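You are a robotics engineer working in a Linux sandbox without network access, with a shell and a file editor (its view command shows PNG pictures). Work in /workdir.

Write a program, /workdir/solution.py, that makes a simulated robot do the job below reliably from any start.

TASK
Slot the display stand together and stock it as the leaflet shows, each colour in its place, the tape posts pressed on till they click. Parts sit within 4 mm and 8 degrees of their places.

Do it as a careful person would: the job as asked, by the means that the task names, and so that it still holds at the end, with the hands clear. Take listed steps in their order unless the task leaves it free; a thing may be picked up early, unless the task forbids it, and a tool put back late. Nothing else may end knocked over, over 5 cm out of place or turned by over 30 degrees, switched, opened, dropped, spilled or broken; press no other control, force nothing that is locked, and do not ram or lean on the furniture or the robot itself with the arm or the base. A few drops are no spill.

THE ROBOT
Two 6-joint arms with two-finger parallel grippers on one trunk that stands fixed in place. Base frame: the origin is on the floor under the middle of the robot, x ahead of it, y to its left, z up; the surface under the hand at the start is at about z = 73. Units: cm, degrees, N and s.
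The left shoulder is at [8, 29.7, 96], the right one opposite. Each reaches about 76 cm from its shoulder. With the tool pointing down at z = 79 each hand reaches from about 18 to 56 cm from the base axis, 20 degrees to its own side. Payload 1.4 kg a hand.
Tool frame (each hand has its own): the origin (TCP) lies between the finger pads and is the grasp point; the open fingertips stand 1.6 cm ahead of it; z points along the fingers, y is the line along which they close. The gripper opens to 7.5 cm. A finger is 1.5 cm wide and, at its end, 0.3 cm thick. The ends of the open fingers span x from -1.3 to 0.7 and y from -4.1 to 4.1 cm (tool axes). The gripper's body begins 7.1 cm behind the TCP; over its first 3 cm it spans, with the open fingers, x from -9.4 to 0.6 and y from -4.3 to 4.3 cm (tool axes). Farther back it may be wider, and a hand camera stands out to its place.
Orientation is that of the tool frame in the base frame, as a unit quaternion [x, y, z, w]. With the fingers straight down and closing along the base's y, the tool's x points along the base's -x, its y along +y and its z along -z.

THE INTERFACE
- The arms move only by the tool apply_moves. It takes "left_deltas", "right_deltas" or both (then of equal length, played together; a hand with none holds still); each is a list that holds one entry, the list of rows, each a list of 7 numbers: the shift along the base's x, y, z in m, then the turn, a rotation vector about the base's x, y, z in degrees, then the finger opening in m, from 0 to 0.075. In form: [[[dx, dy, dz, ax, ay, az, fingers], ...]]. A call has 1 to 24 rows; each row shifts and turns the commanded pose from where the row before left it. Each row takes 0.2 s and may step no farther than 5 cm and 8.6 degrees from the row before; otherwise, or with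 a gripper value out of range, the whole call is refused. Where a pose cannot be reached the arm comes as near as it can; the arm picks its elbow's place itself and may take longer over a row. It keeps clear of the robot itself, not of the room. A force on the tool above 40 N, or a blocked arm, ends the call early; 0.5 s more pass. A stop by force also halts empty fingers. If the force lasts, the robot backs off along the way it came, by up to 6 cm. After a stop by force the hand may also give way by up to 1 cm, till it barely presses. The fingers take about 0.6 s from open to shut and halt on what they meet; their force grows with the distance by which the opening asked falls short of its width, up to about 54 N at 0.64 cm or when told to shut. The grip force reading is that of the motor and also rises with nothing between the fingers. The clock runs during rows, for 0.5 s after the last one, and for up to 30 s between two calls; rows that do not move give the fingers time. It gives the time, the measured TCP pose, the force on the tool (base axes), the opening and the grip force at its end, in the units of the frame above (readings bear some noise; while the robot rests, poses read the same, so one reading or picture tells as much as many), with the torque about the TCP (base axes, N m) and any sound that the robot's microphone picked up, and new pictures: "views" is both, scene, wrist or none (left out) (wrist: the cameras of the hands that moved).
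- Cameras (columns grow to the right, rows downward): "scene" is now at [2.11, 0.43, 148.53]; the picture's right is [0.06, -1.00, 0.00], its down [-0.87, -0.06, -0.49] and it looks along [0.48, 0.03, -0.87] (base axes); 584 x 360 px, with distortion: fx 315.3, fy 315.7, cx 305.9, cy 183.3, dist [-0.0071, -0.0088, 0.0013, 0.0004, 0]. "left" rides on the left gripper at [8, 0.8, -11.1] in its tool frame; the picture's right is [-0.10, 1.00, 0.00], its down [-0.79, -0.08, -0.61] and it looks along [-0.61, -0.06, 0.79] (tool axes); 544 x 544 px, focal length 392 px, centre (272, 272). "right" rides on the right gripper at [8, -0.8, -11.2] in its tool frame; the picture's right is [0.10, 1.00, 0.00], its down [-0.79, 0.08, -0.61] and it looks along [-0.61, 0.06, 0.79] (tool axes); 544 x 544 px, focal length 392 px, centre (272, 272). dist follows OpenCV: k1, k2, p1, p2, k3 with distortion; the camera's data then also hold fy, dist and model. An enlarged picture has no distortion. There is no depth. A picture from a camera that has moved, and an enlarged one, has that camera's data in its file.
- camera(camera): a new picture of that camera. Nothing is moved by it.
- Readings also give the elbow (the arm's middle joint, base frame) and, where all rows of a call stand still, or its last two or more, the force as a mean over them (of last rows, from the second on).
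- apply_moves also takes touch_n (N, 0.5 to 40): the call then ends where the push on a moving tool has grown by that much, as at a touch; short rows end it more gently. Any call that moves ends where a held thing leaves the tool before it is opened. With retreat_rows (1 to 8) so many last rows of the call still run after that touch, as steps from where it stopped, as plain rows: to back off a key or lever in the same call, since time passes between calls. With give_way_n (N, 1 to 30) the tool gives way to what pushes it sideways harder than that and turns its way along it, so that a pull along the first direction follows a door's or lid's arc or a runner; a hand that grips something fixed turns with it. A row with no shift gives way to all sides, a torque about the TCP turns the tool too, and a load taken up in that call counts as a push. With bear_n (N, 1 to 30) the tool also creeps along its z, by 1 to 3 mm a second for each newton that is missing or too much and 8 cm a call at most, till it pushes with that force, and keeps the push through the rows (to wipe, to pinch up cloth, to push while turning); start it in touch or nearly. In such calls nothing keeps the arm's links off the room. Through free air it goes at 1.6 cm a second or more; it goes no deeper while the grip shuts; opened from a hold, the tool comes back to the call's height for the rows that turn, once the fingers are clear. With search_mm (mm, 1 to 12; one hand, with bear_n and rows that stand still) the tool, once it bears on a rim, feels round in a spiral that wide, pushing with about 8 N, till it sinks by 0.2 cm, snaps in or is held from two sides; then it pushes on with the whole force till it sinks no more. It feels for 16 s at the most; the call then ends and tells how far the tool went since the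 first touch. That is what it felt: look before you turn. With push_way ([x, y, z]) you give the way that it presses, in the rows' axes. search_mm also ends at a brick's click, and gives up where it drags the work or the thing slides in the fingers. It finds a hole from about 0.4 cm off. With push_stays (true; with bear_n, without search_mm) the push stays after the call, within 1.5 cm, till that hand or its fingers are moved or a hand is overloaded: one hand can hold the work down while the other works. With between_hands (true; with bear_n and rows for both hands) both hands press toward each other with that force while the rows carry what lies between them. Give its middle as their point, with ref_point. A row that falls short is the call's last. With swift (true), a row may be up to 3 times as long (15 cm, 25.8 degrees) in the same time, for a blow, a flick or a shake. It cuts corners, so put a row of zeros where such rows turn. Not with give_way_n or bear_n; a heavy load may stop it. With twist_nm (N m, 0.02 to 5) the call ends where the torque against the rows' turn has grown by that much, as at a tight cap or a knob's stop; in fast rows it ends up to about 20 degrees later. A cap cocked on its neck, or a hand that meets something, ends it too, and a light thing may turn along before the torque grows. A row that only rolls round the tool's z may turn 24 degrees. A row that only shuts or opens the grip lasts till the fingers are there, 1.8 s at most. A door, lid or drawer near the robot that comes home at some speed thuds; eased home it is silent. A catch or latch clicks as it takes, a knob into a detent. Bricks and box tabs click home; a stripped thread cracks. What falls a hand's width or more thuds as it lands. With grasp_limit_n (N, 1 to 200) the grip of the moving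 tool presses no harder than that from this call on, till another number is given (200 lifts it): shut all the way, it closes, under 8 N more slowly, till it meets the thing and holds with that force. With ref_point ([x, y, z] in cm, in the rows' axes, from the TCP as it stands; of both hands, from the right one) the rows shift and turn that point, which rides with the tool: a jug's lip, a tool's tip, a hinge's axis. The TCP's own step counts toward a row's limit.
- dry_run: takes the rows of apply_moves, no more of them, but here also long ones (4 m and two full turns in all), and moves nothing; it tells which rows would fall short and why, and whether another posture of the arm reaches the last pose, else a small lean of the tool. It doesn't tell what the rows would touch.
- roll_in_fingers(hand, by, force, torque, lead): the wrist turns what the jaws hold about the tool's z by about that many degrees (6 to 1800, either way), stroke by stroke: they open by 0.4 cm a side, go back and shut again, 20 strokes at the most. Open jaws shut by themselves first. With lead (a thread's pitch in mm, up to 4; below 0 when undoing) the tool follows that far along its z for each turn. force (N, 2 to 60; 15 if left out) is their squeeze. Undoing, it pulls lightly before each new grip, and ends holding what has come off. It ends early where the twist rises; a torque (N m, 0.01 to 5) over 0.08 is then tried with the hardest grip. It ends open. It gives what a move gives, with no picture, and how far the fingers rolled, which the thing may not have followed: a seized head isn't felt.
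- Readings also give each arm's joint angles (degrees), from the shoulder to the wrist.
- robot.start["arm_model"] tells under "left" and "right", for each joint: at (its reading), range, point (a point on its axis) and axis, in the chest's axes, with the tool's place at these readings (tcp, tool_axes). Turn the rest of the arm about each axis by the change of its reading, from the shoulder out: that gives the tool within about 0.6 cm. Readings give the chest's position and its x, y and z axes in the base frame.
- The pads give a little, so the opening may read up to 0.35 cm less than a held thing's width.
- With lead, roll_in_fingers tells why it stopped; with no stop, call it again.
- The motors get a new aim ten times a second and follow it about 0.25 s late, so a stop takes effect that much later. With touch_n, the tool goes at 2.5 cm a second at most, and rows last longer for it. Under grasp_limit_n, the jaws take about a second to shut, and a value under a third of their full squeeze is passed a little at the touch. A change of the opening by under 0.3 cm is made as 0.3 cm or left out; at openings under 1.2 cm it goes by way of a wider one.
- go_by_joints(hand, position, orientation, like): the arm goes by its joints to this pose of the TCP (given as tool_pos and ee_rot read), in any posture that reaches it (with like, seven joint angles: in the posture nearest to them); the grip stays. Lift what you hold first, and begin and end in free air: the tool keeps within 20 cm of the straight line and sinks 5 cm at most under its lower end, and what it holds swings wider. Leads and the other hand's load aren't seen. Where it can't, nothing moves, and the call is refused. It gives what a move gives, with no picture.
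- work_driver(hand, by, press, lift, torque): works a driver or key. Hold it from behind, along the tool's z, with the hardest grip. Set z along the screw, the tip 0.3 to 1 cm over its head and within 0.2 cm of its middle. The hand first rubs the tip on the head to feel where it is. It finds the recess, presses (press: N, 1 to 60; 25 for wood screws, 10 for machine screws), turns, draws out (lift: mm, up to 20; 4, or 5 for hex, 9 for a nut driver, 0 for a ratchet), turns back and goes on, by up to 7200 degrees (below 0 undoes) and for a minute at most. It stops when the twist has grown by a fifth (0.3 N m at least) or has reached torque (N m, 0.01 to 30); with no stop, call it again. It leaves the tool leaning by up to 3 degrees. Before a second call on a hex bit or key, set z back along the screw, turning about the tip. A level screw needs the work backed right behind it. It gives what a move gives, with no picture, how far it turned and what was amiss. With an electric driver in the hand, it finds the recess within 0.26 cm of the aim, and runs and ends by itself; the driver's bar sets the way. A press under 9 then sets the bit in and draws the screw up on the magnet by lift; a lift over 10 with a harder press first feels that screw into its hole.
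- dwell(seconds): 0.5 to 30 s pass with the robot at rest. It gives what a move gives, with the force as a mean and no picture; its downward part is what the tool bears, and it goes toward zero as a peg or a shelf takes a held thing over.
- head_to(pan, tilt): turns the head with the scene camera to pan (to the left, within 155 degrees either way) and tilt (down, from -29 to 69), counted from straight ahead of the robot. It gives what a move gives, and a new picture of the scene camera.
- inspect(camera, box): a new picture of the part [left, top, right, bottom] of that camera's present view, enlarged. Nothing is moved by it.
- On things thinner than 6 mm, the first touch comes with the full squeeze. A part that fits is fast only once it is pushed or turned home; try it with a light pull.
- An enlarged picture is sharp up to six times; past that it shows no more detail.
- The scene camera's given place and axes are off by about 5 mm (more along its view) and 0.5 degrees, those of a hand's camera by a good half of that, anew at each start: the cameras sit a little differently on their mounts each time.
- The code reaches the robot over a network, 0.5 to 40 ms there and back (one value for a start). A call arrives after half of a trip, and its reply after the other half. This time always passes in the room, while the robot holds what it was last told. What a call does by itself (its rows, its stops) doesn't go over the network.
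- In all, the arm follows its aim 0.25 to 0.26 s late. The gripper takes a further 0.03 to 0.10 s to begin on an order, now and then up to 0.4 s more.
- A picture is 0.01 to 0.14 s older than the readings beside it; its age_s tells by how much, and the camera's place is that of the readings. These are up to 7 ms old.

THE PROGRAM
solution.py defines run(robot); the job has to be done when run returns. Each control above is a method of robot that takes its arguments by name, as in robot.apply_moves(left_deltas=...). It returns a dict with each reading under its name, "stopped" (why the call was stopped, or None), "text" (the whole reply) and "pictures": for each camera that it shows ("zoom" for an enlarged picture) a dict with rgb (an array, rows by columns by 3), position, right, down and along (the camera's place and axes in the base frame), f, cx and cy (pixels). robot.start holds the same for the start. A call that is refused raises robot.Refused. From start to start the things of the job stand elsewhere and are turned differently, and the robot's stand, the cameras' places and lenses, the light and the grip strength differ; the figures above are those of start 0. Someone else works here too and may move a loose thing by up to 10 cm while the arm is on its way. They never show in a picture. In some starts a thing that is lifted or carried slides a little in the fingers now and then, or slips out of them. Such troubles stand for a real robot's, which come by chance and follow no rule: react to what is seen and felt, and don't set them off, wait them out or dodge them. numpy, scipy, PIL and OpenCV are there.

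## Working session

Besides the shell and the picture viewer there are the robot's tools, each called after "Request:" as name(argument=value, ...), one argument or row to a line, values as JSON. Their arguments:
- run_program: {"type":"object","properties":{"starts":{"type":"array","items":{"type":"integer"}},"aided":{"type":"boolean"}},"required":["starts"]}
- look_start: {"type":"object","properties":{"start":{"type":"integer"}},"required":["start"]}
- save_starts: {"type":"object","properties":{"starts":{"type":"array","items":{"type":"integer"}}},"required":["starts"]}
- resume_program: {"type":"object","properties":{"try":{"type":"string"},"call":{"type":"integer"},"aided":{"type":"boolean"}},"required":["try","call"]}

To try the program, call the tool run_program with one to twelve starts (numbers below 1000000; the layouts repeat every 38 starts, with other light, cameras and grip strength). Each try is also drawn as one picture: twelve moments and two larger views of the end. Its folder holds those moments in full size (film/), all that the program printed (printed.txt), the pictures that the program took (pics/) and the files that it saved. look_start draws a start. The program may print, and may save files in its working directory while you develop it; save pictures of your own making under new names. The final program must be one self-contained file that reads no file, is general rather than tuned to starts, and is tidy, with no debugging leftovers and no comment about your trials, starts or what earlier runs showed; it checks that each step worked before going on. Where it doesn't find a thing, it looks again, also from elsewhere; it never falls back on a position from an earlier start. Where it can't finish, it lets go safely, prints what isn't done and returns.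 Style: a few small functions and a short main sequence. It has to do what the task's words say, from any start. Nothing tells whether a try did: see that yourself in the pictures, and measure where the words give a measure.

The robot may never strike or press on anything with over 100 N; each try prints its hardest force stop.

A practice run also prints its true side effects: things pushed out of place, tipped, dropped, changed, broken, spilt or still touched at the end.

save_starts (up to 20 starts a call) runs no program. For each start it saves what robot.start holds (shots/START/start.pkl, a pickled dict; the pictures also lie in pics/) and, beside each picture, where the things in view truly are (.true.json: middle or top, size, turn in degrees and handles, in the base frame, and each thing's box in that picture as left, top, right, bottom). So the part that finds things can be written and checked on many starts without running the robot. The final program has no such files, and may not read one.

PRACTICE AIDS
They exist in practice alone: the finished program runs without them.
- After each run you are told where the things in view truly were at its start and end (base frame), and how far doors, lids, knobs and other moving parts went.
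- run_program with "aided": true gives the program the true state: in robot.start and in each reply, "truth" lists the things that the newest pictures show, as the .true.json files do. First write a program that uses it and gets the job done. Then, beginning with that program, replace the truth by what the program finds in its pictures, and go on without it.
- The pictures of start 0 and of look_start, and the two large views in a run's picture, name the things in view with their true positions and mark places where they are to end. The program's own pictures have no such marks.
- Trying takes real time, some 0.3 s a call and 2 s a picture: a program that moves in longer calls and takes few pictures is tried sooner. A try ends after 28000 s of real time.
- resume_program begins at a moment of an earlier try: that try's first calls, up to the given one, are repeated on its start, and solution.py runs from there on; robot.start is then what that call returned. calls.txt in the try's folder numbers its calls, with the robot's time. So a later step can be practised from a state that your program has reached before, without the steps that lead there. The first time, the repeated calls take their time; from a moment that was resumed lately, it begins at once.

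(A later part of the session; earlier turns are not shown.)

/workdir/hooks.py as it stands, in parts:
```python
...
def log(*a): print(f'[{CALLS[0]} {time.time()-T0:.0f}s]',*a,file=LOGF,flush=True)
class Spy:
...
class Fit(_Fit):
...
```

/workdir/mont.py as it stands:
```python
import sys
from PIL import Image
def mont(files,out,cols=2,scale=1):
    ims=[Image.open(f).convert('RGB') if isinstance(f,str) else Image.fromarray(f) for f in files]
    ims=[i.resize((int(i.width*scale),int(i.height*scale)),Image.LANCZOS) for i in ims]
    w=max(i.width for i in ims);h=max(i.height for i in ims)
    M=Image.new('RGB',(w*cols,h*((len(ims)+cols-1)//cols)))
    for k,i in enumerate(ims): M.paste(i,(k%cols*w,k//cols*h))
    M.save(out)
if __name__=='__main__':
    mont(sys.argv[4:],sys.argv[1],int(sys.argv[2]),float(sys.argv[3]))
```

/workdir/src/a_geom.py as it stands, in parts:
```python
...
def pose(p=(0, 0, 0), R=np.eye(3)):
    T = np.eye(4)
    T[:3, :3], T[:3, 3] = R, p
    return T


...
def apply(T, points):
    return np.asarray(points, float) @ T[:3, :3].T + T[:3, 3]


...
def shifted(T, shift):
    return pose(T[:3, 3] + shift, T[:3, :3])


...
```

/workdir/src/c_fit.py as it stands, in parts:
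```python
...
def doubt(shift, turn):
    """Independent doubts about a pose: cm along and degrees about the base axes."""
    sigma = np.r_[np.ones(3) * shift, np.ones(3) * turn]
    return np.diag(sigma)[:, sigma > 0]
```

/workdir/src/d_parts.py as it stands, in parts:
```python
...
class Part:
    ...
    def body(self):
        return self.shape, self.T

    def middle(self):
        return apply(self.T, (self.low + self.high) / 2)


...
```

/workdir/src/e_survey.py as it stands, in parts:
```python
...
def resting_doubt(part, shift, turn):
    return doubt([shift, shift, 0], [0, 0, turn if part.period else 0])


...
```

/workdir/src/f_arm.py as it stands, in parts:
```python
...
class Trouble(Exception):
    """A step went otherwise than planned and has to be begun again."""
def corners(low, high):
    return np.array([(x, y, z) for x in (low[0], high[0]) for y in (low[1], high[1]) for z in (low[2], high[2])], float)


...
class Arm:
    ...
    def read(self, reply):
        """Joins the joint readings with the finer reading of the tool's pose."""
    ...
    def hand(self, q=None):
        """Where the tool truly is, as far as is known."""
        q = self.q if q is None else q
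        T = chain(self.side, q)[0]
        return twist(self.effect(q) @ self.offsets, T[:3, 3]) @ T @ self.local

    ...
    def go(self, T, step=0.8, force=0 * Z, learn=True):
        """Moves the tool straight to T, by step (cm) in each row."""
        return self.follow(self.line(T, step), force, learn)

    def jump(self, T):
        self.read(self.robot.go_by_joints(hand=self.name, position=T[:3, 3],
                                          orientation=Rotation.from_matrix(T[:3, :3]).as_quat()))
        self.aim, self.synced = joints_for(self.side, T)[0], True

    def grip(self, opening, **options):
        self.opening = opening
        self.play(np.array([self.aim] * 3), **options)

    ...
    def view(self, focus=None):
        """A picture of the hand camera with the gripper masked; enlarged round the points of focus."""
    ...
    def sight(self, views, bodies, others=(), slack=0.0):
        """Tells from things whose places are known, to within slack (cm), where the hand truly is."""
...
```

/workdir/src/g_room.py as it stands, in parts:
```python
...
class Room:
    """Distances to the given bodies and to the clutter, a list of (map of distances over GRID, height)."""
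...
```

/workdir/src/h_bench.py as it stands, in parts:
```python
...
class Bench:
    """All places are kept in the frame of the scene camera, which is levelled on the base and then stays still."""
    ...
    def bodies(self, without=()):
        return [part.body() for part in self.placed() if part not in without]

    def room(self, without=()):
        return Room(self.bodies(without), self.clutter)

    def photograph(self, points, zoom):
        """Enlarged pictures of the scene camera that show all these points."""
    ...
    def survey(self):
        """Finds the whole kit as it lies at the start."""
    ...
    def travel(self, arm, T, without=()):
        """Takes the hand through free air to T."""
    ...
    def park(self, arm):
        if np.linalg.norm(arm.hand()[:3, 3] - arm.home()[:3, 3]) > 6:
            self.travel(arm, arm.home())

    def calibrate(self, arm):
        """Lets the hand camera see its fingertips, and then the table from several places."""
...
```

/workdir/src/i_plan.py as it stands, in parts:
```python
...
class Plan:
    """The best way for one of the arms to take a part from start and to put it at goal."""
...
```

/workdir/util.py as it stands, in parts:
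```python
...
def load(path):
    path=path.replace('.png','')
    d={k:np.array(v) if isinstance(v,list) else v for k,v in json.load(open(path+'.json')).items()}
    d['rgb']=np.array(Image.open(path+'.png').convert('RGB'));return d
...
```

```bash
cd /workdir && cat src/h_bench.py src/i_plan.py hooks.py solution.py t16.py
```

```text
# ---------------------------------------------------------------- the bench: what stands where

class Bench:
    """All places are kept in the frame of the scene camera, which is levelled on the base and then stays still."""

    def __init__(self, robot):
        self.robot, self.kit = robot, make_kit()
        self.base, self.header = self.kit[0], self.kit[-1]
        self.rack = Part("rack", block_shape((105, 120, 112), 9, 7.5, 3), 180)
        self.left, self.right = self.arms = Arm(robot, 1), Arm(robot, -1)
        for arm in self.arms:
            arm.jump(arm.home())
        picture = robot.head_to(pan=0, tilt=56)["pictures"]["scene"]
        self.gain = mat_gain(from_above([View(picture)], TABLE))
        self.eye, self.size = View(picture, self.gain), np.array(picture["rgb"].shape[1::-1])
        self.clutter, self.mat = [], None

    def parts(self, *kinds):
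        return [part for part in self.kit if part.kind in kinds]

    def placed(self):
        """All that stands somewhere."""
        held = [arm.held for arm in self.arms]
        return [part for part in self.kit + [self.rack] if part.T is not None and part not in held]

    def bodies(self, without=()):
        return [part.body() for part in self.placed() if part not in without]

    def room(self, without=()):
        return Room(self.bodies(without), self.clutter)

    def photograph(self, points, zoom):
        """Enlarged pictures of the scene camera that show all these points."""
        pixels, size, views = self.eye.pixels(np.array(points, float)).clip(0, self.size), self.size // zoom, []
        low = np.minimum(pixels.min(0), pixels.mean(0) - size / 2).clip(0, self.size - size)
        high = np.maximum(pixels.max(0), low + size)
        count = np.ceil((high - low - 8) / (size - 8) - 1e-6).astype(int)
        for left in np.linspace(low[0], high[0] - size[0], count[0]):
            for top in np.linspace(low[1], high[1] - size[1], count[1]):
                box = [int(left), int(top), int(left + size[0]), int(top + size[1])]
                views.append(View(self.robot.inspect(camera="scene", box=box)["pictures"]["zoom"], self.gain))
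                views[-1].T = self.eye.T
        return views

    def whole_table(self):
        return self.photograph([(x, y, z) for x, z in ((18, 73), (84, 73), (84, 94)) for y in (-58, 48)], 3)

    def level(self, views):
        fit = Fit(views, [self.base.body()], self.base.T[:3, 3], doubt(0.7, 0.7))
        seen = fit.motion @ self.base.T
        self.base.T = pose([*seen[:2, 3], TABLE], rot(Z, yaw_of(seen)))
        self.eye.T = self.base.T @ inv(seen) @ self.eye.T
        for view in views:
            view.T = self.eye.T

    def survey(self):
        """Finds the whole kit as it lies at the start."""
        views = self.whole_table()
        self.base.T = find(views, self.base, [])
        if self.base.T is None:
            return False
        self.base.seated = True
        self.level(views)
        for part in self.parts("shelf") + [self.header] + self.parts("stamp", "jar", "roll", "post")[::-1]:
            part.T = find(views, part, [other for other in self.placed() if other is not part])
            if part is self.header and part.T is not None:
                self.find_rack(views)
        self.map_clutter(views)
        return all(part.T is not None for part in self.kit)

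    def find_rack(self, views):
        self.rack.T = self.header.T @ pose((0.4, 5, -0.6))
        for side, y in zip(self.parts("side"), (5, 10)):
            side.T = self.header.T @ pose((0.55, y, 0))
        for side in self.parts("side"):
            fit = Fit(views, [side.body()], side.T[:3, 3], doubt([0.5, 0.3, 0], [1, 0, 0.5]), self.bodies([side]))
            side.T = fit.motion @ side.T if fit.match > 0.45 else None

    def map_clutter(self, views):
        """Maps the mat, and what covers it without belonging to the kit: low things, and the leaflet at the back."""
        bare = (likeness(from_above(views, TABLE), MAT, light=1.2) > 0.5).astype(np.uint8)
        labels, sizes = cv2.connectedComponentsWithStats(cv2.morphologyEx(bare, cv2.MORPH_OPEN, np.ones((5, 5))))[1:3]
        cells = np.argwhere(np.isin(labels, 1 + np.nonzero(sizes[1:, -1] > 40 / CELL ** 2)[0]))
        self.mat = cv2.fillConvexPoly(0 * bare, cv2.convexHull(cells[:, ::-1].astype(np.int32)), 1)
        strange = cv2.erode(self.mat, np.ones((5, 5))) * (1 - bare)
        for part in self.placed():
            shade = [self.eye.on_level(pixel, TABLE)[:2] for pixel in
                     self.eye.pixels(apply(part.T, corners(part.low - 0.4, part.high + 0.4)))]
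            cv2.fillConvexPoly(strange, cv2.convexHull(((shade - GRID[0, 0]) / CELL)[:, ::-1].astype(np.int32)), 0)
        strange = cv2.morphologyEx(strange, cv2.MORPH_OPEN, np.ones((5, 5)))
        behind = (GRID[..., 0] > self.base.T[0, 3] + 10).astype(np.uint8)
        self.clutter = [(CELL * cv2.distanceTransform(1 - cells, cv2.DIST_L2, 5), top)
                        for cells, top in ((strange, TABLE + 6), (strange * behind, TABLE + 32))]

    def travel(self, arm, T, without=()):
        """Takes the hand through free air to T."""
        if not arm.synced:
            arm.jump(chain(arm.side, arm.q)[0])
        arm.local = np.eye(4)
        way, shortfall = route(arm, arm.joints(T), self.room(without))
        if shortfall > 2.5:
            raise Trouble("no free way")
        for corner in way:
            arm.follow(leg(arm.side, arm.q, corner, 2.5), learn=corner is way[-1])

    def park(self, arm):
        if np.linalg.norm(arm.hand()[:3, 3] - arm.home()[:3, 3]) > 6:
            self.travel(arm, arm.home())

    def calibrate(self, arm):
        """Lets the hand camera see its fingertips, and then the table from several places."""
        for azimuth, lean in ((0, 62), (25, 70), (-20, 55), (50, 40)):
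            self.travel(arm, pose([26, 27 * arm.side, 101], pointing(azimuth * arm.side, lean)))
            if arm.find_fingertips():
                break
        seen, middle = 0, self.base.T[:3, 3]
        for azimuth, back, lean in ((20, 20, 12), (45, 24, 20), (-5, 22, 18), (30, 28, 25), (10, 14, 10)):
            spot = middle * [1, 1, 0] + [0, 6 * arm.side, 94] - rot(Z, -azimuth * arm.side) @ X * back
            T = pose(spot, pointing(-azimuth * arm.side, lean))
            if seen < 3 and joints_for(arm.side, T)[1] > 5 and self.room().clearance(arm.side, arm.joints(T), 7.5) > 3:
                self.travel(arm, T)
                if not seen:
                    arm.gain = 1.0
                    arm.gain = mat_gain(arm.view().rgb)
                seen += arm.sight([arm.view()], self.bodies())
        self.park(arm)
        return seen > 0
# ---------------------------------------------------------------- choosing grasps and places

GRIPS = {"side": [(2.4, 0, 4.6)], "header": [(0, 0, 3.1), (-3, 0, 3.1), (-6, 0, 3.1)], "shelf": [(0, 0, 0.05)],
         "post": [(0, 0, 0.6)], "roll": [(0, 0, 0.25)], "jar": [(0, 0, 1.6)], "stamp": [(0, 0, 0.95)]}
SMALL = ("post", "roll", "jar", "stamp")


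def grasp_at(low_tip, lean):
    """The tool's pose with the fingers' ends at this point, their lower corner at its height."""
    R = pointing(0, lean)
    return pose(low_tip + 0.7 * np.sin(np.radians(lean)) * Z - R @ FINGER_END, R)


def turns(part):
    return [pose(R=rot(Z, angle)) for angle in range(0, 360, part.period or 15)]


def ease(arm, T, rise, width, room):
    """1 for a tool pose that is well in reach and clear of the room, below 0 for one that can't be had."""
    q, spare = joints_for(arm.side, T)
    spare = min(spare, joints_for(arm.side, shifted(T, rise * Z))[1]) - 3
    if spare < 0:
        return spare / 25
    return min(1, spare / 25, room.clearance(arm.side, q, width) / 0.9) + spare / 500


class Plan:
    """The best way for one of the arms to take a part from start and to put it at goal."""

    def __init__(self, arms, part, start, goal, room_start, room_goal):
        self.worth, width = -np.inf, 2 * part.high[1]
        for arm, tip, lean in itertools.product(arms, GRIPS[part.kind], range(10, 60, 5)):
            grasp, ends = grasp_at(tip, lean), []
            for T, spare, room in ((goal, 0.7, room_goal), (start, 1.5, room_start)):
                if not ends or ends[0][0] > self.worth:
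                    ends.append(max(((ease(arm, T @ turn @ grasp, 3.5, width + spare, room), index)
                                     for index, turn in enumerate(turns(part)))))
            worth = min(ends)[0] + 0.1 * max(ends)[0] * (min(ends)[0] > 0) - lean / 250 - abs(tip[0]) / 40
            if len(ends) == 2 and worth > self.worth:
                self.worth, self.arm, self.grasp = worth, arm, grasp
                self.turn_goal, self.turn_start = (turns(part)[index] for _, index in ends)


def plan_ahead(bench, part, start, site):
    """The plan for the part once its turn has come, with the base at site."""
    number = bench.kit.index(part)
    bodies = [(other.shape, site @ other.seat) for other in bench.kit[:number]]
    bodies += [other.body() for other in bench.kit[number + 1:] + [bench.rack]
               if part.kind in SMALL or other.kind not in SMALL]
    room = Room(bodies, bench.clutter)
    return Plan(bench.arms, part, start, site @ part.seat, room, room)


def base_track(start, end, corner):
    """Poses of the base on its way, straight or first toward the robot and then sideways."""
    stops = [start] + [shifted(start, X * (end[0, 3] - start[0, 3]))] * corner + [end]
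    return [twist(gap(A, B) * share, A[:3, 3]) @ A for A, B in zip(stops, stops[1:])
            for share in np.linspace(0, 1, int(np.linalg.norm(gap(A, B))) + 2)[1:]]


def in_the_way(part, track):
    """Whether the base, or the hands that draw it, would come too near."""
    local = np.array([apply(inv(T), part.T[:3, 3]) for T in track])
    return np.linalg.norm((abs(local[:, :2]) - [10, 12]).clip(0), axis=1).min() < part.high[0] + 2.2


def choose_track(bench):
    """Where to draw the base so that the arms can fit all the big parts, with little to clear away."""
    start, rim = bench.base.T, bench.base.shape.rows[:, 0] * [1, 1, 0] + 0.5 * Z
    room = bench.room([bench.base] + bench.parts(*SMALL))
    wanted = min(1.8, room.distances(apply(start, rim)).min() - 0.3)
    edge = GRID[..., 0][bench.mat[:, len(GRID[0]) // 2] > 0].min()
    options = [(0.0, [start])]
    for x, y, yaw, corner in itertools.product(np.arange(35, 52, 2.0), range(-12, 13, 2), (-10, 0, 10), (0, 1)):
        track = base_track(start, pose((x, y, TABLE), rot(Z, yaw)), corner)
        overhang = edge - apply(track[-1], rim)[:, 0].min()
        if overhang < 3.5 and room.distances(np.concatenate([apply(T, rim[::3]) for T in track[::-2]])).min() > wanted:
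            moved = sum(in_the_way(part, track) for part in bench.parts(*SMALL))
            options.append((0.15 + 0.03 * moved + 0.06 * max(overhang, 0) + abs(yaw) / 200 + 0.02 * corner, track))
    best, chosen = -np.inf, None
    for cost, track in sorted(options, key=lambda option: option[0]):
        worth = 0.7
        for part in (bench.header, bench.kit[1], bench.kit[5], bench.kit[2]):
            if worth - cost > best:
                worth = min(worth, plan_ahead(bench, part, part.T, track[-1]).worth)
        if worth - cost > best:
            best, chosen = worth - cost, track
    return chosen


def plan_aside(bench, part, track):
    """A plan that brings a small part to a free spot from which it can be fitted later, and that spot."""
    room = bench.room([part])
    inside = CELL * cv2.distanceTransform(bench.mat, cv2.DIST_L2, 5)
    spots = GRID[::4, ::4][inside[::4, ::4] > 3.5]
    spots = np.c_[spots, np.full(len(spots), TABLE)]
    free = np.minimum(room.distances(spots + 0.5 * Z), Room([(bench.base.shape, T) for T in track], []).distances(spots) - 1.2)
    cost = 0.03 * np.linalg.norm(spots - track[-1][:3, 3] + 8 * X, axis=1) - free.clip(max=part.high[0] + 3.5)
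    best = None
    for _ in range(25):
        spot = pose(spots[cost.argmin()], track[-1][:3, :3])
        if free[cost.argmin()] < part.high[0] + 1.6:
            break
        cost[np.linalg.norm(spots - spot[:3, 3], axis=1) < 3] = np.inf
        plan = Plan(bench.arms, part, part.T, spot, room, room)
        worth = min(plan.worth, plan_ahead(bench, part, spot, track[-1]).worth)
        if best is None or worth > best[0] + 0.05:
            best = worth, plan, spot
        if worth > 0.2:
            break
    if best is None or best[1].worth < -0.15:
        raise Trouble("no free spot")
    return best[1:]
# development hooks: log + overlay pictures (never part of the final program)
exec(compile(open('/workdir/dev.py').read(),'dev','exec'))
import os,traceback
os.makedirs('fit',exist_ok=True)
LOGF=open('log.txt','w');NFIT=[0];T0=time.time();CALLS=[0];SAVE=[True];LAST={}
def log(*a): print(f'[{CALLS[0]} {time.time()-T0:.0f}s]',*a,file=LOGF,flush=True)
class Spy:
    def __init__(s,r): s.r=r;s.start=r.start;s.Refused=r.Refused
    def __getattr__(s,n):
        def f(**k):
            CALLS[0]+=1;r=getattr(s.r,n)(**k);LAST['r']=r
            if r.get('truth'): LAST['truth']=r['truth']
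            if r.get('stopped'): log('STOP',n,r['stopped'])
            for l in r['text'].split('\n'):
                if any(w in l for w in('sound','heard','click','thud')): log('SOUND',l)
            return r
        return f
_Fit=Fit
class Fit(_Fit):
    def __init__(s,views,bodies,pivot,doubt,others=()):
        _Fit.__init__(s,views,bodies,pivot,doubt,others);who=sys._getframe(1).f_code.co_name
        if who=='find': return
        NFIT[0]+=1
        mv=gap(pose(pivot),s.motion@pose(pivot))
        log(f'  fit{NFIT[0]} {who} m={s.match:.2f} n={s.count} move',mv,'sd',np.sqrt(np.diag(s.spread)))
        if SAVE[0]:
            ims=[draw(v,[(a,s.motion@T) for a,T in bodies],others) for v in views]
            if len(ims)>2: ims=sorted(ims,key=lambda i:-(i==(0,255,255)).all(2).sum())[:2]
            Image.fromarray(np.hstack(ims)).save(f'fit/{NFIT[0]:03d}.jpg',quality=88)
def traced(owner,name,show=lambda *a,**k:''):
    f=getattr(owner,name) if not isinstance(owner,dict) else owner[name]
    def g(*a,**k):
        log('>',name,*[getattr(x,'name','') for x in a if hasattr(x,'name')])
        try: r=f(*a,**k)
        except Trouble as e: log('!',name,'Trouble',e);raise
        t=show(r,*a,**k)
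        if t!='': log('<',name,t)
        return r
    if isinstance(owner,dict): owner[name]=g
    else: setattr(owner,name,g)
traced(Arm,'find_fingertips',lambda r,a:(r,a.mount[:3,3]))
_route=route
def route(arm,goal,room):
    t=time.time();w,s=_route(arm,goal,room);log('  route',arm.name,[chain(arm.side,q)[0][:3,3].round(0).tolist() for q in w],f'short {s:.1f} {time.time()-t:.1f}s');return w,s
exec(compile(open('/workdir/hooks.py').read(),'hooks','exec'))
def run(robot):
    b=Bench(Spy(robot));log('survey',b.survey())
    im=np.dstack([b.mat*80,(b.clutter[0][0]==0)*255,(b.clutter[1][0]==0)*255]).astype(np.uint8)[::-1,::-1];Image.fromarray(im).save('clutter.png')
    for a in b.arms: log('cal',b.calibrate(a),a.offsets,np.sqrt(np.diag(a.unsure)),a.gain)
exec(open('dev.py').read())
class FakeArm:
    def __init__(s,side): s.side=side;s.held=None;s.name='left' if side>0 else 'right'
def fake(s):
    b=Bench.__new__(Bench);b.kit=make_kit();b.base,b.header=b.kit[0],b.kit[-1]
    b.rack=Part("rack", block_shape((105, 120, 112), 9, 7.5, 3), 180);b.arms=[FakeArm(1),FakeArm(-1)]
    pic=load(f'runs/014_start{s}/pics/003_scene.png');b.gain=mat_gain(from_above([View(pic)],TABLE));b.eye=View(pic,b.gain)
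    vs=[View(load(f),b.gain) for f in sorted(glob.glob(f'runs/014_start{s}/pics/*zoom.png'))]
    b.whole_table=lambda:vs;b.survey();del b.whole_table
    return b
def lean(p): return round(np.degrees(np.arccos(-p.grasp[2,2])))
if __name__=='__main__':
  for s in map(int,sys.argv[1:]):
    b=fake(s);t=time.time();tr=choose_track(b);S=tr[-1]
    print(s,'base',b.base.T[:2,3],'->',S[:2,3],round(yaw_of(S)),'len',len(tr),f'{time.time()-t:.0f}s')
    ps=sorted(b.parts('post'),key=lambda p:-p.T[1,3]);Ts=[p.T for p in ps]
    for p,T in zip(b.parts('post'),Ts): p.T=T
    o=[]
    for p in b.parts(*SMALL):
        if (len(tr)>1 and in_the_way(p,tr)) or plan_ahead(b,p,p.T,S).worth<0.05:
            try:
                pl,spot=plan_aside(b,p,tr);o.append(f'{p.name} {p.T[:2,3].round(0)}->{spot[:2,3]} {pl.worth:.2f}');p.T=spot
            except Trouble as e: o.append(f'{p.name} FAIL')
    print('  ','; '.join(o),f'{time.time()-t:.0f}s')
    print('  ',' '.join(f'{p.name[:2]}{p.kind[:2]}:{pl.worth:.2f}{pl.arm.name[0]}{lean(pl)}' for p in b.kit[1:] for pl in [plan_ahead(b,p,p.T,S)]))
```

```bash
cd /workdir && cat dev.py util.py build.py summ.py && python3 summ.py | head -60
```

```text
import json,glob,pickle,time,sys
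from PIL import Image
for f in sorted(glob.glob('/workdir/src/*.py')): exec(compile(open(f).read(),f,'exec'))
np.set_printoptions(precision=2,suppress=True,linewidth=190)
sys.path.insert(0,'/workdir')
from util import load
from mont import mont
def draw(view,bodies,others=(),scale=1):
    im=cv2.resize(view.rgb.clip(0,255).astype(np.uint8),None,fx=scale,fy=scale,interpolation=cv2.INTER_CUBIC)
    rows=visible_edges(view,bodies,others)
    if len(rows):
        s,w,o=edge_search(view,rows,np.zeros(3),3)
        ok=(w*(abs(o)<1.3)).max(1)>.25
        for p,k in zip((view.pixels(rows[:,:3])+.5)*scale-.5,ok):
            cv2.circle(im,tuple(np.rint(p*8).astype(int)),8,(0,255,255) if k else (255,0,0),-1,cv2.LINE_AA,3)
    cs,_=cv2.findContours(cv2.resize(view.free,None,fx=scale,fy=scale),cv2.RETR_LIST,cv2.CHAIN_APPROX_SIMPLE)
    cv2.drawContours(im,cs,-1,(0,0,255),1)
    return im
def rect(view,o,u,v,w,h,ppc=40,grid=True):
    a,b=np.meshgrid(np.arange(int(w*ppc))/ppc,np.arange(int(h*ppc))/ppc)
    im=view.sample(view.rgb,view.pixels(np.array(o)+a[...,None]*np.array(u)+b[...,None]*np.array(v))).clip(0,255).astype(np.uint8)
    if grid:
        for i in range(0,im.shape[1],ppc): im[::6,i]=255 if i//ppc%5==0 else 0
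        for i in range(0,im.shape[0],ppc): im[i,::6]=255 if i//ppc%5==0 else 0
    return im
import json,numpy as np,cv2
from PIL import Image
def load(path):
    path=path.replace('.png','')
    d={k:np.array(v) if isinstance(v,list) else v for k,v in json.load(open(path+'.json')).items()}
    d['rgb']=np.array(Image.open(path+'.png').convert('RGB'));return d
def proj(c,p):
    d=np.array(p,float)-c['position'];z=d@c['along']
    return np.stack([c['cx']+c['f']*(d@c['right'])/z,c['cy']+c['f']*(d@c['down'])/z],-1)
def rectify(c,o,u,v,w,h,ppc=40):
    a,b=np.meshgrid((np.arange(int(w*ppc))+.5)/ppc,(np.arange(int(h*ppc))+.5)/ppc)
    P=np.array(o)+a[...,None]*np.array(u)+b[...,None]*np.array(v)
    q=proj(c,P).astype(np.float32)-.5
    return cv2.remap(c['rgb'],q[...,0],q[...,1],cv2.INTER_CUBIC)
import glob
def source(): return '\n\n'.join(open(f).read() for f in sorted(glob.glob('/workdir/src/*.py')))
if __name__=='__main__': open('/workdir/solution.py','w').write(source())
import json,sys,pickle,glob
for s in range(38):
    th={}
    for c in ['scene','left','right']:
        d=json.load(open(f'shots/{s}/pics/000_{c}.true.json'))
        for t in d['things']:
            th[(t['name'],tuple(t['centre']))]=t
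    print('---',s)
    g={}
    for (n,c),t in sorted(th.items()):
        g.setdefault(n,[]).append(f"({c[0]:.0f},{c[1]:.0f},{c[2]:.1f}|{t['yaw']:.0f})" if n in('stand base','stepped side','header sign','stand shelf') else f"({c[0]:.0f},{c[1]:.0f})")
    print('; '.join(f"{n.split()[-1]} {''.join(v)}" for n,v in g.items()))
--- 0
stamp (30,15)(32,36)(37,17); jar (30,23)(31,8)(33,29); sign (56,23,76.4|12); base (52,4,73.9|-90); shelf (49,-19,73.5|0)(50,-12,74.0|0)(51,-29,73.5|0); side (54,33,83.5|-78)(55,28,83.5|-78); roll (29,-19)(29,-1)(36,1)
--- 1
stamp (40,5)(41,10)(49,11); jar (36,13)(41,-8)(46,16); sign (66,13,76.4|5); base (56,-5,73.9|-90); shelf (50,-41,73.5|4)(55,-32,73.5|0)(56,-22,74.0|0); side (65,23,83.5|-85)(66,18,83.5|-85); roll (33,-43)(38,-22)(41,-16)
--- 2
stamp (36,-8)(42,-6)(42,29); jar (35,19)(41,12)(42,22); sign (57,15,76.4|-4); base (56,-5,73.9|-92); shelf (56,-40,73.5|6)(56,-23,74.0|-1)(56,-31,73.5|0); side (58,20,83.5|-94)(59,25,83.5|-94); roll (33,-33)(34,-16)(36,-40)
--- 3
stamp (36,29)(44,25)(46,32); jar (31,23)(37,23)(48,38); sign (63,28,76.4|17); base (52,10,73.9|-90); shelf (48,-7,74.0|-1)(50,-16,73.5|1)(51,-24,73.5|0); side (61,38,83.5|-73)(62,33,83.5|-73); roll (28,-1)(29,-29)(33,11)
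--- 4
stamp (29,12)(35,30)(38,38); jar (31,5)(31,40)(37,18); sign (51,28,76.4|0); base (52,10,73.9|-90); shelf (50,-8,74.0|7)(51,-24,73.5|0)(51,-16,73.5|0); side (52,34,83.5|-90)(52,38,83.5|-90); roll (30,-27)(31,-14)(35,10)
--- 5
stamp (46,-19)(47,-1)(49,5); jar (39,16)(40,5)(40,-7); sign (61,11,76.4|-1); base (62,-10,73.9|-90); shelf (60,-46,73.5|2)(61,-29,74.0|-2)(61,-36,73.5|0); side (62,16,83.5|-91)(62,21,83.5|-91); roll (39,-19)(44,-27)(46,-11)
--- 6
stamp (35,20)(37,38)(42,16); jar (35,11)(37,31)(42,7); sign (56,28,76.4|3); base (56,10,73.9|-90); shelf (53,-23,73.5|2)(56,-16,73.5|0)(56,-8,74.0|0); side (56,38,83.5|-87)(57,33,83.5|-87); roll (34,-13)(34,-3)(36,4)
--- 7
stamp (41,-6)(45,23)(46,10); jar (39,23)(40,9)(40,-26); sign (61,13,76.4|-2); base (62,-6,73.9|-90); shelf (60,-31,73.5|2)(61,-22,74.0|4)(61,-39,73.5|0); side (62,18,83.5|-92)(62,23,83.5|-92); roll (39,-12)(41,-45)(43,-37)
--- 8
stamp (22,14)(26,20)(29,37); jar (28,4)(31,31)(37,32); sign (54,28,76.4|1); base (46,11,73.9|-89); shelf (44,-27,73.5|-8)(45,-18,73.5|-5)(45,-6,74.0|3); side (55,33,83.5|-89)(55,38,83.5|-89); roll (26,-23)(28,-7)(28,-15)
--- 9
stamp (40,16)(41,8)(44,31); jar (36,6)(39,21)(40,-14); sign (64,20,76.4|4); base (56,2,73.9|-91); shelf (56,-35,73.5|-3)(56,-26,73.5|0)(56,-18,74.0|0); side (64,30,83.5|-86)(64,25,83.5|-86); roll (32,-14)(33,-22)(36,-35)
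--- 10
stamp (42,18)(43,12)(50,22); jar (42,-10)(44,25)(47,34); sign (66,25,76.4|-5); base (61,4,73.9|-88); shelf (58,-30,73.5|-11)(61,-21,73.5|2)(61,-13,74.0|0); side (67,30,83.5|-95)(67,35,83.5|-95); roll (41,-1)(42,-32)(43,-17)
--- 11
stamp (29,13)(34,4)(39,26); jar (30,-11)(34,-2)(39,17); sign (56,15,76.4|-6); base (52,-6,73.9|-90); shelf (51,-41,73.5|-7)(51,-31,73.5|0)(51,-23,74.0|0); side (57,20,83.5|-96)(58,25,83.5|-96); roll (30,-22)(34,-33)(36,-9)
--- 12
stamp (35,-19)(38,11)(42,20); jar (34,22)(35,-12)(40,29); sign (57,12,76.4|-10); base (56,-6,73.9|-87); shelf (53,-38,73.5|-2)(56,-31,73.5|0)(56,-23,74.0|0); side (59,17,83.5|-100)(60,22,83.5|-100); roll (35,-43)(36,-26)(37,-36)
--- 13
stamp (34,13)(34,19)(38,25); jar (29,19)(29,-7)(34,31); sign (53,22,76.4|12); base (50,4,73.9|-91); shelf (50,-13,74.0|-1)(51,-30,73.5|6)(51,-21,73.5|0); side (51,32,83.5|-78)(52,27,83.5|-78); roll (31,-27)(34,-14)(36,-6)
--- 14
stamp (48,21)(51,13)(55,21); jar (37,20)(39,-4)(41,26); sign (68,15,76.4|-1); base (60,-4,73.9|-84); shelf (58,-43,73.5|6)(60,-23,74.0|3)(61,-32,73.5|1); side (69,20,83.5|-91)(69,25,83.5|-91); roll (38,-13)(41,-42)(43,-27)
--- 15
stamp (30,16)(37,29)(37,10); jar (30,29)(32,37)(38,4); sign (54,23,76.4|7); base (52,4,73.9|-90); shelf (51,-30,73.5|-3)(51,-21,73.5|0)(51,-13,74.0|0); side (53,33,83.5|-83)(54,28,83.5|-83); roll (28,-31)(35,-13)(37,-4)
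--- 16
stamp (46,-17)(46,13)(50,6); jar (40,8)(40,-4)(43,20); sign (65,10,76.4|-5); base (61,-11,73.9|-92); shelf (61,-29,74.0|0)(61,-44,73.5|0)(61,-36,73.5|0); side (66,14,83.5|-95)(67,19,83.5|-95); roll (42,-48)(42,-27)(44,-34)
--- 17
stamp (41,25)(46,24)(49,31); jar (33,3)(34,28)(40,18); sign (61,18,76.4|-11); base (56,-1,73.9|-93); shelf (56,-34,73.5|0)(56,-26,73.5|0)(56,-18,74.0|0); side (63,23,83.5|-101)(64,28,83.5|-101); roll (36,-8)(37,-31)(39,-18)
--- 18
stamp (37,36)(37,13)(43,10); jar (41,22)(42,36)(43,3); sign (57,25,76.4|-3); base (56,4,73.9|-90); shelf (56,-29,73.5|0)(56,-21,73.5|0)(56,-13,74.0|0); side (58,30,83.5|-93)(58,35,83.5|-93); roll (35,1)(37,-19)(39,-29)
--- 19
stamp (25,3)(30,19)(32,4); jar (24,10)(28,-11)(34,30); sign (48,20,76.4|5); base (46,-0,73.9|-90); shelf (46,-34,73.5|0)(46,-26,73.5|0)(46,-18,74.0|0); side (48,30,83.5|-85)(48,25,83.5|-85); roll (24,-24)(29,-34)(32,-3)
--- 20
stamp (42,16)(45,28)(47,4); jar (39,9)(41,31)(42,4); sign (66,19,76.4|12); base (62,-0,73.9|-90); shelf (60,-18,74.0|3)(61,-27,73.5|1)(61,-34,73.5|0); side (64,28,83.5|-78)(65,24,83.5|-78); roll (41,-25)(42,-13)(43,-38)
--- 21
stamp (24,31)(26,21)(31,37); jar (23,39)(37,19)(59,12); sign (44,26,76.4|3); base (44,3,73.9|-89); shelf (44,-20,73.5|-1)(46,-29,73.5|0)(46,-13,74.0|0); side (44,36,83.5|-87)(44,31,83.5|-87); roll (25,-21)(27,4)(31,-33)
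--- 22
stamp (26,32)(28,25)(29,6); jar (30,-2)(32,18)(35,23); sign (54,22,76.4|-6); base (46,4,73.9|-90); shelf (45,-13,74.0|2)(46,-29,73.5|-4)(46,-21,73.5|0); side (55,27,83.5|-96)(56,32,83.5|-96); roll (23,-8)(26,-34)(29,-18)
--- 23
stamp (36,25)(36,11)(46,16); jar (36,20)(38,-6)(38,1); sign (61,16,76.4|-4); base (56,-6,73.9|-90); shelf (54,-31,73.5|-4)(56,-39,73.5|0)(56,-23,74.0|0); side (62,21,83.5|-94)(62,26,83.5|-94); roll (34,-34)(34,-17)(40,-41)
--- 24
stamp (35,4)(41,19)(45,24); jar (35,17)(38,-1)(47,18); sign (62,14,76.4|-8); base (55,-5,73.9|-89); shelf (56,-39,73.5|0)(56,-31,73.5|0)(56,-23,74.0|0); side (63,19,83.5|-98)(64,24,83.5|-98); roll (33,-12)(35,-24)(40,-40)
--- 25
stamp (40,12)(41,-10)(51,16); jar (42,23)(43,3)(47,-4); sign (65,14,76.4|11); base (62,-7,73.9|-89); shelf (58,-31,73.5|-1)(61,-39,73.5|0)(61,-23,74.0|0); side (64,24,83.5|-79)(65,19,83.5|-79); roll (40,-17)(41,-25)(48,-45)
--- 26
stamp (36,25)(37,10)(42,-2); jar (35,17)(35,-5)(46,19); sign (61,16,76.4|-5); base (56,-6,73.9|-90); shelf (56,-39,73.5|0)(56,-31,73.5|0)(56,-23,74.0|0); side (62,20,83.5|-95)(62,25,83.5|-95); roll (39,-23)(40,-12)(41,-35)
--- 27
stamp (28,12)(28,27)(30,34); jar (25,6)(27,0)(34,24); sign (49,29,76.4|-20); base (45,9,73.9|-89); shelf (46,-25,73.5|6)(46,-16,73.5|0)(46,-8,74.0|0); side (51,33,83.5|-110)(53,38,83.5|-110); roll (23,-15)(29,-7)(30,-17)
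--- 28
stamp (42,25)(44,8)(54,29); jar (38,9)(40,15)(45,19); sign (67,18,76.4|1); base (62,-0,73.9|-90); shelf (58,-29,73.5|-1)(60,-18,74.0|3)(61,-36,73.5|3); side (67,28,83.5|-89)(67,23,83.5|-89); roll (38,-3)(40,-24)(42,-32)
--- 29
stamp (46,34)(49,14)(58,30); jar (45,-11)(49,21)(50,27); sign (73,24,76.4|6); base (66,4,73.9|-90); shelf (65,-21,73.5|3)(66,-29,73.5|0)(66,-13,74.0|0); side (73,34,83.5|-84)(73,28,83.5|-84); roll (42,11)(43,-23)(43,-32)Exception ignored on flushing sys.stdout:
BrokenPipeError: [Errno 32] Broken pipe
```

Request:
look_start(
  start=0,
)

```text
clock: 0.0
left_tool_pos: [30.21, 25.78, 101.03]
left_ee_rot: [0.004, 1.0, 0.003, 0.003]
left_wrist_force: [-1.1, 0.0, 0.0]
left_moment: [-0.07, 0.01, 0.01]
left_grip_width: 7.5
left_finger_force: 0.0
left_joint angles: [8.6, 3.7, 0.0, 93.9, 82.1, 90.3, 8.3]
left_elbow: [9.7, 29.4, 122.3]
right_tool_pos: [26.98, -4.75, 94.67]
right_ee_rot: [-0.007, 1.0, -0.004, 0.006]
right_wrist_force: [0.3, -0.5, 0.8]
right_moment: [0.01, -0.03, 0.05]
right_grip_width: 7.5
right_finger_force: 0.1
right_joint angles: [45.3, 19.1, 0.0, 89.6, 71.2, 90.9, 44.6]
right_elbow: [13.5, -22.4, 120.89]
chest position: [0.0, 0.0, 96.01]
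chest axes: [[1.0, 0.0, 0.0], [0.0, 1.0, 0.0], [0.0, 0.0, 1.0]]
head pan, tilt: [3.7, 61.0]
pictures: runs/017_start0/pics/000_scene.png, runs/017_start0/pics/000_right.png, runs/017_start0/pics/000_left.png
```

View /workdir/runs/017_start0/pics/000_scene.png

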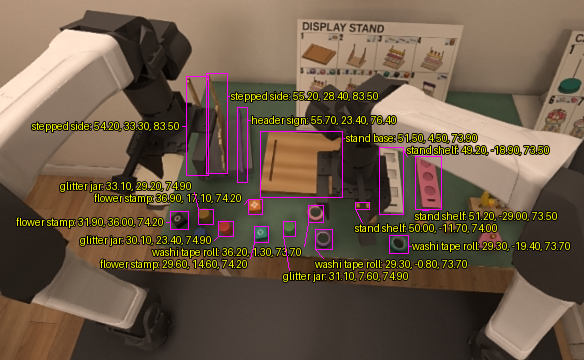

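```bash
cd /workdir && python3 -c "
import json
d=json.load(open('shots/0/pics/000_scene.true.json'))
print(d.keys())
for t in d['things']: print(t)
for k in d:
    if k!='things': print(k,d[k])
"; ls runs/016_start0 runs/016_start0/pics | head -60
```

```text
dict_keys(['time_s', 'things'])
{'name': 'stand base', 'centre': [51.5, 4.5, 73.9], 'size': [24.0, 20.0, 1.8], 'yaw': -90.0, 'tilt': 0, 'foot_top_z': [73.0, 74.8], 'box': [260, 131, 342, 197]}
{'name': 'stepped side', 'centre': [54.2, 33.3, 83.5], 'size': [0.6, 18.1, 19.9], 'yaw': -78.0, 'tilt': 0, 'foot_top_z': [73.6, 93.5], 'box': [186, 76, 208, 175]}
{'name': 'stepped side', 'centre': [55.2, 28.4, 83.5], 'size': [0.6, 18.1, 19.9], 'yaw': -78.0, 'tilt': 0, 'foot_top_z': [73.6, 93.5], 'box': [206, 73, 227, 173]}
{'name': 'header sign', 'centre': [55.7, 23.4, 76.4], 'size': [23.0, 0.6, 5.6], 'yaw': 12.0, 'tilt': 0, 'foot_top_z': [73.6, 79.2], 'box': [237, 107, 247, 182]}
{'name': 'stand shelf', 'centre': [49.2, -18.9, 73.5], 'size': [23.0, 5.0, 1.0], 'yaw': 0.0, 'tilt': 0, 'foot_top_z': [73.0, 74.0], 'box': [379, 147, 403, 214]}
{'name': 'stand shelf', 'centre': [51.2, -29.0, 73.5], 'size': [23.0, 5.0, 1.0], 'yaw': 0.0, 'tilt': 0, 'foot_top_z': [73.0, 74.0], 'box': [415, 156, 441, 209]}
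{'name': 'stand shelf', 'centre': [50.0, -11.7, 74.0], 'size': [23.0, 5.0, 2.0], 'yaw': 0.0, 'tilt': 0, 'foot_top_z': [73.0, 75.0], 'box': [355, 202, 369, 209]}
{'name': 'washi tape roll', 'centre': [29.3, -19.4, 73.7], 'size': [4.2, 4.2, 1.5], 'yaw': 96.0, 'tilt': 0, 'foot_top_z': [73.0, 74.5], 'box': [389, 235, 408, 253]}
{'name': 'flower stamp', 'centre': [36.9, 17.1, 74.2], 'size': [3.0, 3.0, 2.4], 'yaw': -78.0, 'tilt': 0, 'foot_top_z': [73.0, 75.4], 'box': [248, 199, 262, 214]}
{'name': 'washi tape roll', 'centre': [36.2, 1.3, 73.7], 'size': [4.2, 4.2, 1.5], 'yaw': -30.0, 'tilt': 0, 'foot_top_z': [73.0, 74.5], 'box': [308, 205, 323, 222]}
{'name': 'flower stamp', 'centre': [31.9, 36.0, 74.2], 'size': [3.0, 3.0, 2.4], 'yaw': -134.0, 'tilt': 0, 'foot_top_z': [73.0, 75.4], 'box': [170, 211, 188, 229]}
{'name': 'washi tape roll', 'centre': [29.3, -0.8, 73.7], 'size': [4.2, 4.2, 1.5], 'yaw': 86.0, 'tilt': 0, 'foot_top_z': [73.0, 74.5], 'box': [315, 229, 332, 249]}
{'name': 'flower stamp', 'centre': [29.6, 14.6, 74.2], 'size': [3.0, 3.0, 2.4], 'yaw': 106.0, 'tilt': 0, 'foot_top_z': [73.0, 75.4], 'box': [254, 226, 268, 242]}
{'name': 'glitter jar', 'centre': [30.1, 23.4, 74.9], 'size': [2.8, 2.8, 3.8], 'yaw': 114.0, 'tilt': 0, 'foot_top_z': [73.0, 76.8], 'box': [218, 221, 233, 236]}
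{'name': 'glitter jar', 'centre': [33.1, 29.2, 74.9], 'size': [2.8, 2.8, 3.8], 'yaw': -94.0, 'tilt': 0, 'foot_top_z': [73.0, 76.8], 'box': [198, 209, 213, 224]}
{'name': 'glitter jar', 'centre': [31.1, 7.6, 74.9], 'size': [2.8, 2.8, 3.8], 'yaw': 176.0, 'tilt': 0, 'foot_top_z': [73.0, 76.8], 'box': [283, 221, 295, 236]}
time_s 0.0
runs/016_start0:
calls.txt
clutter.png
film
film.png
fit
log.txt
pics
printed.txt
solution.py

runs/016_start0/pics:
000_left.json
000_left.png
000_right.json
000_right.png
000_scene.json
000_scene.png
003_scene.json
003_scene.png
004_zoom.json
004_zoom.png
005_zoom.json
005_zoom.png
006_zoom.json
006_zoom.png
007_zoom.json
007_zoom.png
008_zoom.json
008_zoom.png
009_zoom.json
009_zoom.png
010_zoom.json
010_zoom.png
011_zoom.json
011_zoom.png
012_zoom.json
012_zoom.png
015_zoom.json
015_zoom.png
017_zoom.json
017_zoom.png
020_zoom.json
020_zoom.png
022_zoom.json
022_zoom.png
025_left.json
025_left.png
026_left.json
026_left.png
028_left.json
028_left.png
031_left.json
031_left.png
035_zoom.json
035_zoom.png
038_zoom.json
038_zoom.png
040_zoom.json
040_zoom.png
```

```bash
cd /workdir && python3 - <<'E'
import re
s=open('src/f_arm.py').read()
s=s.replace('''    def jump(self, T):''','''    def reach(self, T, within=0.1):
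        """Goes to T and makes up for what friction has left of the way."""
        for _ in range(4):
            self.go(T)
            if np.linalg.norm(gap(self.hand(), T) * [1, 1, 1, 0.1, 0.1, 0.1]) < within:
                break

    def jump(self, T):''')
open('src/f_arm.py','w').write(s)
E
cat > src/j_pick.py <<'E'
# ---------------------------------------------------------------- taking and letting go

def outline(part, T):
    return apply(T, corners(part.low, part.high))


def drawn_back(part, T):
    """From a grasp at T, the pose in which the fingers are clear of the part."""
    if part.kind == "side":
        return shifted(T @ pose((0, 0, -8)), 1.5 * Z)
    return shifted(T, (part.high[2] - GRIPS[part.kind][0][2] + 1.6) * Z)


def look_at(bench, arm, part):
    """Makes sure, with the hand camera, that a loose part is where it is thought to be."""
    views = [arm.view()]
    arm.sight(views, bench.bodies())
    if part.kind in SMALL:
        views = [arm.view(outline(part, part.T))]
    fit = Fit(views, [part.body()], part.middle(), resting_doubt(part, 0.3, 3 if part.kind in SMALL else 1), bench.bodies([part]))
    if fit.match < 0.45:
        raise Trouble(f"the {part.name} isn't where it was")
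    part.T = fit.motion @ part.T


def play_in_hand(arm, part, scale=1.0):
    """How a held part may lie otherwise than thought, as a doubt in base axes."""
    sigma = doubt(np.array([0.25, 0.1, 0.25]) * scale, np.array([1, 3, 1]) * scale)
    return np.kron(np.eye(2), arm.hand()[:3, :3]) @ sigma


def look_at_held(bench, arm, views, scale=1.0):
    part, T = arm.held, arm.hand() @ arm.hold
    fit = Fit(views, [(part.shape, T)], arm.hand()[:3, 3], play_in_hand(arm, part, scale), bench.bodies())
    if fit.match > 0.45:
        arm.hold = inv(arm.hand()) @ fit.motion @ T
    return fit.match > 0.45


def pick(bench, part, plan):
    arm, width = plan.arm, 2 * part.high[1]
    bench.park(bench.arms[arm is bench.left])
    arm.opening = width + 1.5
    bench.travel(arm, drawn_back(part, part.T @ plan.turn_start @ plan.grasp))
    look_at(bench, arm, part)
    grasp = part.T @ plan.turn_start @ plan.grasp
    arm.reach(drawn_back(part, grasp), 0.2)
    arm.reach(grasp, 0.15)
    arm.grip(0)
    if abs(arm.width - width + 0.1) > 0.35:
        raise Trouble(f"missed the {part.name}")
    arm.held, arm.hold = part, inv(arm.hand()) @ part.T @ plan.turn_start
    arm.go(shifted(arm.hand(), 5 * Z), 0.5)
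E
cat > solution.py <<'E'
exec(compile(open('/workdir/hooks.py').read(),'hooks','exec'))
def run(robot):
    b=Bench(Spy(robot));log('survey',b.survey())
    for a in b.arms: log('cal',b.calibrate(a),a.offsets,a.mount[:3,3])
    part=b.kit[1];room=b.room([part])
    plan=Plan(b.arms,part,part.T,b.base.T@part.seat,b.room(),Room([b.base.body(),(part.shape,b.base.T@part.seat)],b.clutter));a=plan.arm
    log(plan.worth,a.name,plan.grasp)
    pick(b,part,plan);log('width',a.width)
    look_at_held(b,a,[a.view()])
    T=shifted(b.base.T@part.seat,4*Z)@inv(a.hold)
    b.travel(a,T);a.reach(T)
    v=[a.view()];a.sight(v,b.bodies(),[(part.shape,a.hand()@a.hold)]);look_at_held(b,a,v)
    P=a.hand()@a.hold
    a.view(apply(P,[(-9,0,0),(-5,0,3)]));a.view(apply(P,[(9,0,0),(5,0,3)]))
    b.photograph(outline(part,P),6)
    T=shifted(b.base.T@part.seat,10*Z)@pose(R=rot(Z,-40))@inv(a.hold)
    a.go(T);P=a.hand()@a.hold
    b.photograph(outline(part,P),6)
E
```

```text
(no output)
```

Request:
run_program(
  starts=[19,22],
)

```text
start 19: the program crashed; ended at 57 s after 35 calls; force stops 0; side effects: none; picture: runs/018_start19/film.png
truly, at the start (base frame, cm): stand base middle [46.5, -0.5, 73.9], turned -90.0 degrees; stepped side middle [47.9, 29.7, 83.5], turned -85.0 degrees; stepped side middle [48.3, 24.7, 83.5], turned -85.0 degrees; header sign middle [48.2, 19.7, 76.4], turned 5.0 degrees; stand shelf middle [46.2, -26.0, 73.5], turned 0.0 degrees; stand shelf middle [46.2, -34.0, 73.5], turned 0.0 degrees; stand shelf middle [46.2, -18.0, 74.0], turned 0.0 degrees; washi tape roll middle [24.2, -23.8, 73.7], turned -100.0 degrees; flower stamp middle [32.2, 3.6, 74.2], turned -119.0 degrees; washi tape roll middle [28.7, -33.7, 73.7],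 turned -59.0 degrees; flower stamp middle [25.1, 2.8, 74.2], turned 69.0 degrees; washi tape roll middle [31.8, -2.7, 73.7], turned 168.0 degrees; flower stamp middle [30.0, 18.6, 74.2], turned 79.0 degrees; glitter jar middle [28.3, -11.3, 74.9], turned 34.0 degrees; glitter jar middle [34.4, 30.5, 74.9], turned 14.0 degrees; glitter jar middle [24.2, 9.6, 74.9], turned 33.0 degrees
truly, at the end (base frame, cm): stand base middle [46.5, -0.5, 73.9], turned -90.0 degrees; stepped side middle [47.9, 29.7, 83.5], turned -85.0 degrees; stepped side middle [48.3, 24.7, 83.5], turned -85.0 degrees; header sign middle [48.2, 19.7, 76.4], turned 5.0 degrees; stand shelf middle [46.2, -26.0, 73.5], turned 0.0 degrees; stand shelf middle [46.2, -34.0, 73.5], turned 0.0 degrees; stand shelf middle [46.2, -18.0, 74.0], turned 0.0 degrees; washi tape roll middle [24.2, -23.8, 73.7], turned -100.0 degrees; flower stamp middle [32.2, 3.6, 74.2], turned -119.0 degrees; washi tape roll middle [28.7, -33.7, 73.7], turned -59.0 degrees; flower stamp middle [25.1, 2.8, 74.2], turned 69.0 degrees; washi tape roll middle [31.8, -2.7, 73.7], turned 168.0 degrees; flower stamp middle [30.0, 18.6, 74.2], turned 79.0 degrees; glitter jar middle [28.3, -11.3, 74.9], turned 34.0 degrees; glitter jar middle [34.4, 30.5, 74.9], turned 14.0 degrees; glitter jar middle [24.2, 9.6, 74.9], turned 33.0 degrees
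Traceback (most recent call last):
  File "solution.py", line 8, in run
    pick(b,part,plan);log('width',a.width)
    ~~~~^^^^^^^^^^^^^
  File "/workdir/src/j_pick.py", line 45, in pick
    look_at(bench, arm, part)
    ~~~~~~~^^^^^^^^^^^^^^^^^^
  File "/workdir/src/j_pick.py", line 22, in look_at
    raise Trouble(f"the {part.name} isn't where it was")
<run_path>.Trouble: the right side isn't where it was

start 22: the program crashed; ended at 57 s after 36 calls; force stops 0; side effects: none; picture: runs/018_start22/film.png
truly, at the start (base frame, cm): stand base middle [46.5, 4.5, 73.9], turned -90.0 degrees; stepped side middle [55.7, 32.4, 83.5], turned -96.0 degrees; stepped side middle [55.2, 27.4, 83.5], turned -96.0 degrees; header sign middle [54.2, 22.5, 76.4], turned -6.0 degrees; stand shelf middle [46.2, -21.0, 73.5], turned 0.0 degrees; stand shelf middle [46.0, -28.7, 73.5], turned -4.0 degrees; stand shelf middle [44.9, -13.0, 74.0], turned 2.0 degrees; washi tape roll middle [29.4, -18.5, 73.7], turned 8.0 degrees; flower stamp middle [28.7, 5.8, 74.2], turned -146.0 degrees; washi tape roll middle [25.7, -33.5, 73.7], turned -145.0 degrees; flower stamp middle [25.9, 32.2, 74.2], turned 21.0 degrees; washi tape roll middle [23.4, -8.3, 73.7], turned 138.0 degrees; flower stamp middle [27.9, 24.8, 74.2], turned 130.0 degrees; glitter jar middle [32.3, 18.3, 74.9], turned -28.0 degrees; glitter jar middle [35.2, 23.4, 74.9], turned 103.0 degrees; glitter jar middle [30.5, -1.7, 74.9], turned -176.0 degrees
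truly, at the end (base frame, cm): stand base middle [46.5, 4.5, 73.9], turned -90.0 degrees; stepped side middle [55.7, 32.4, 83.5], turned -96.0 degrees; stepped side middle [55.2, 27.4, 83.5], turned -96.0 degrees; header sign middle [54.2, 22.5, 76.4], turned -6.0 degrees; stand shelf middle [46.2, -21.0, 73.5], turned 0.0 degrees; stand shelf middle [46.0, -28.7, 73.5], turned -4.0 degrees; stand shelf middle [44.9, -13.0, 74.0], turned 2.0 degrees; washi tape roll middle [29.4, -18.5, 73.7], turned 8.0 degrees; flower stamp middle [28.7, 5.8, 74.2], turned -146.0 degrees; washi tape roll middle [25.7, -33.5, 73.7], turned -145.0 degrees; flower stamp middle [25.9, 32.2, 74.2], turned 21.0 degrees; washi tape roll middle [23.4, -8.3, 73.7], turned 138.0 degrees; flower stamp middle [27.9, 24.8, 74.2], turned 130.0 degrees; glitter jar middle [32.3, 18.3, 74.9], turned -28.0 degrees; glitter jar middle [35.2, 23.4, 74.9], turned 103.0 degrees; glitter jar middle [30.5, -1.7, 74.9], turned -176.0 degrees
Traceback (most recent call last):
  File "solution.py", line 8, in run
    pick(b,part,plan);log('width',a.width)
    ~~~~^^^^^^^^^^^^^
  File "/workdir/src/j_pick.py", line 45, in pick
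    look_at(bench, arm, part)
    ~~~~~~~^^^^^^^^^^^^^^^^^^
  File "/workdir/src/j_pick.py", line 22, in look_at
    raise Trouble(f"the {part.name} isn't where it was")
<run_path>.Trouble: the right side isn't where it was
```

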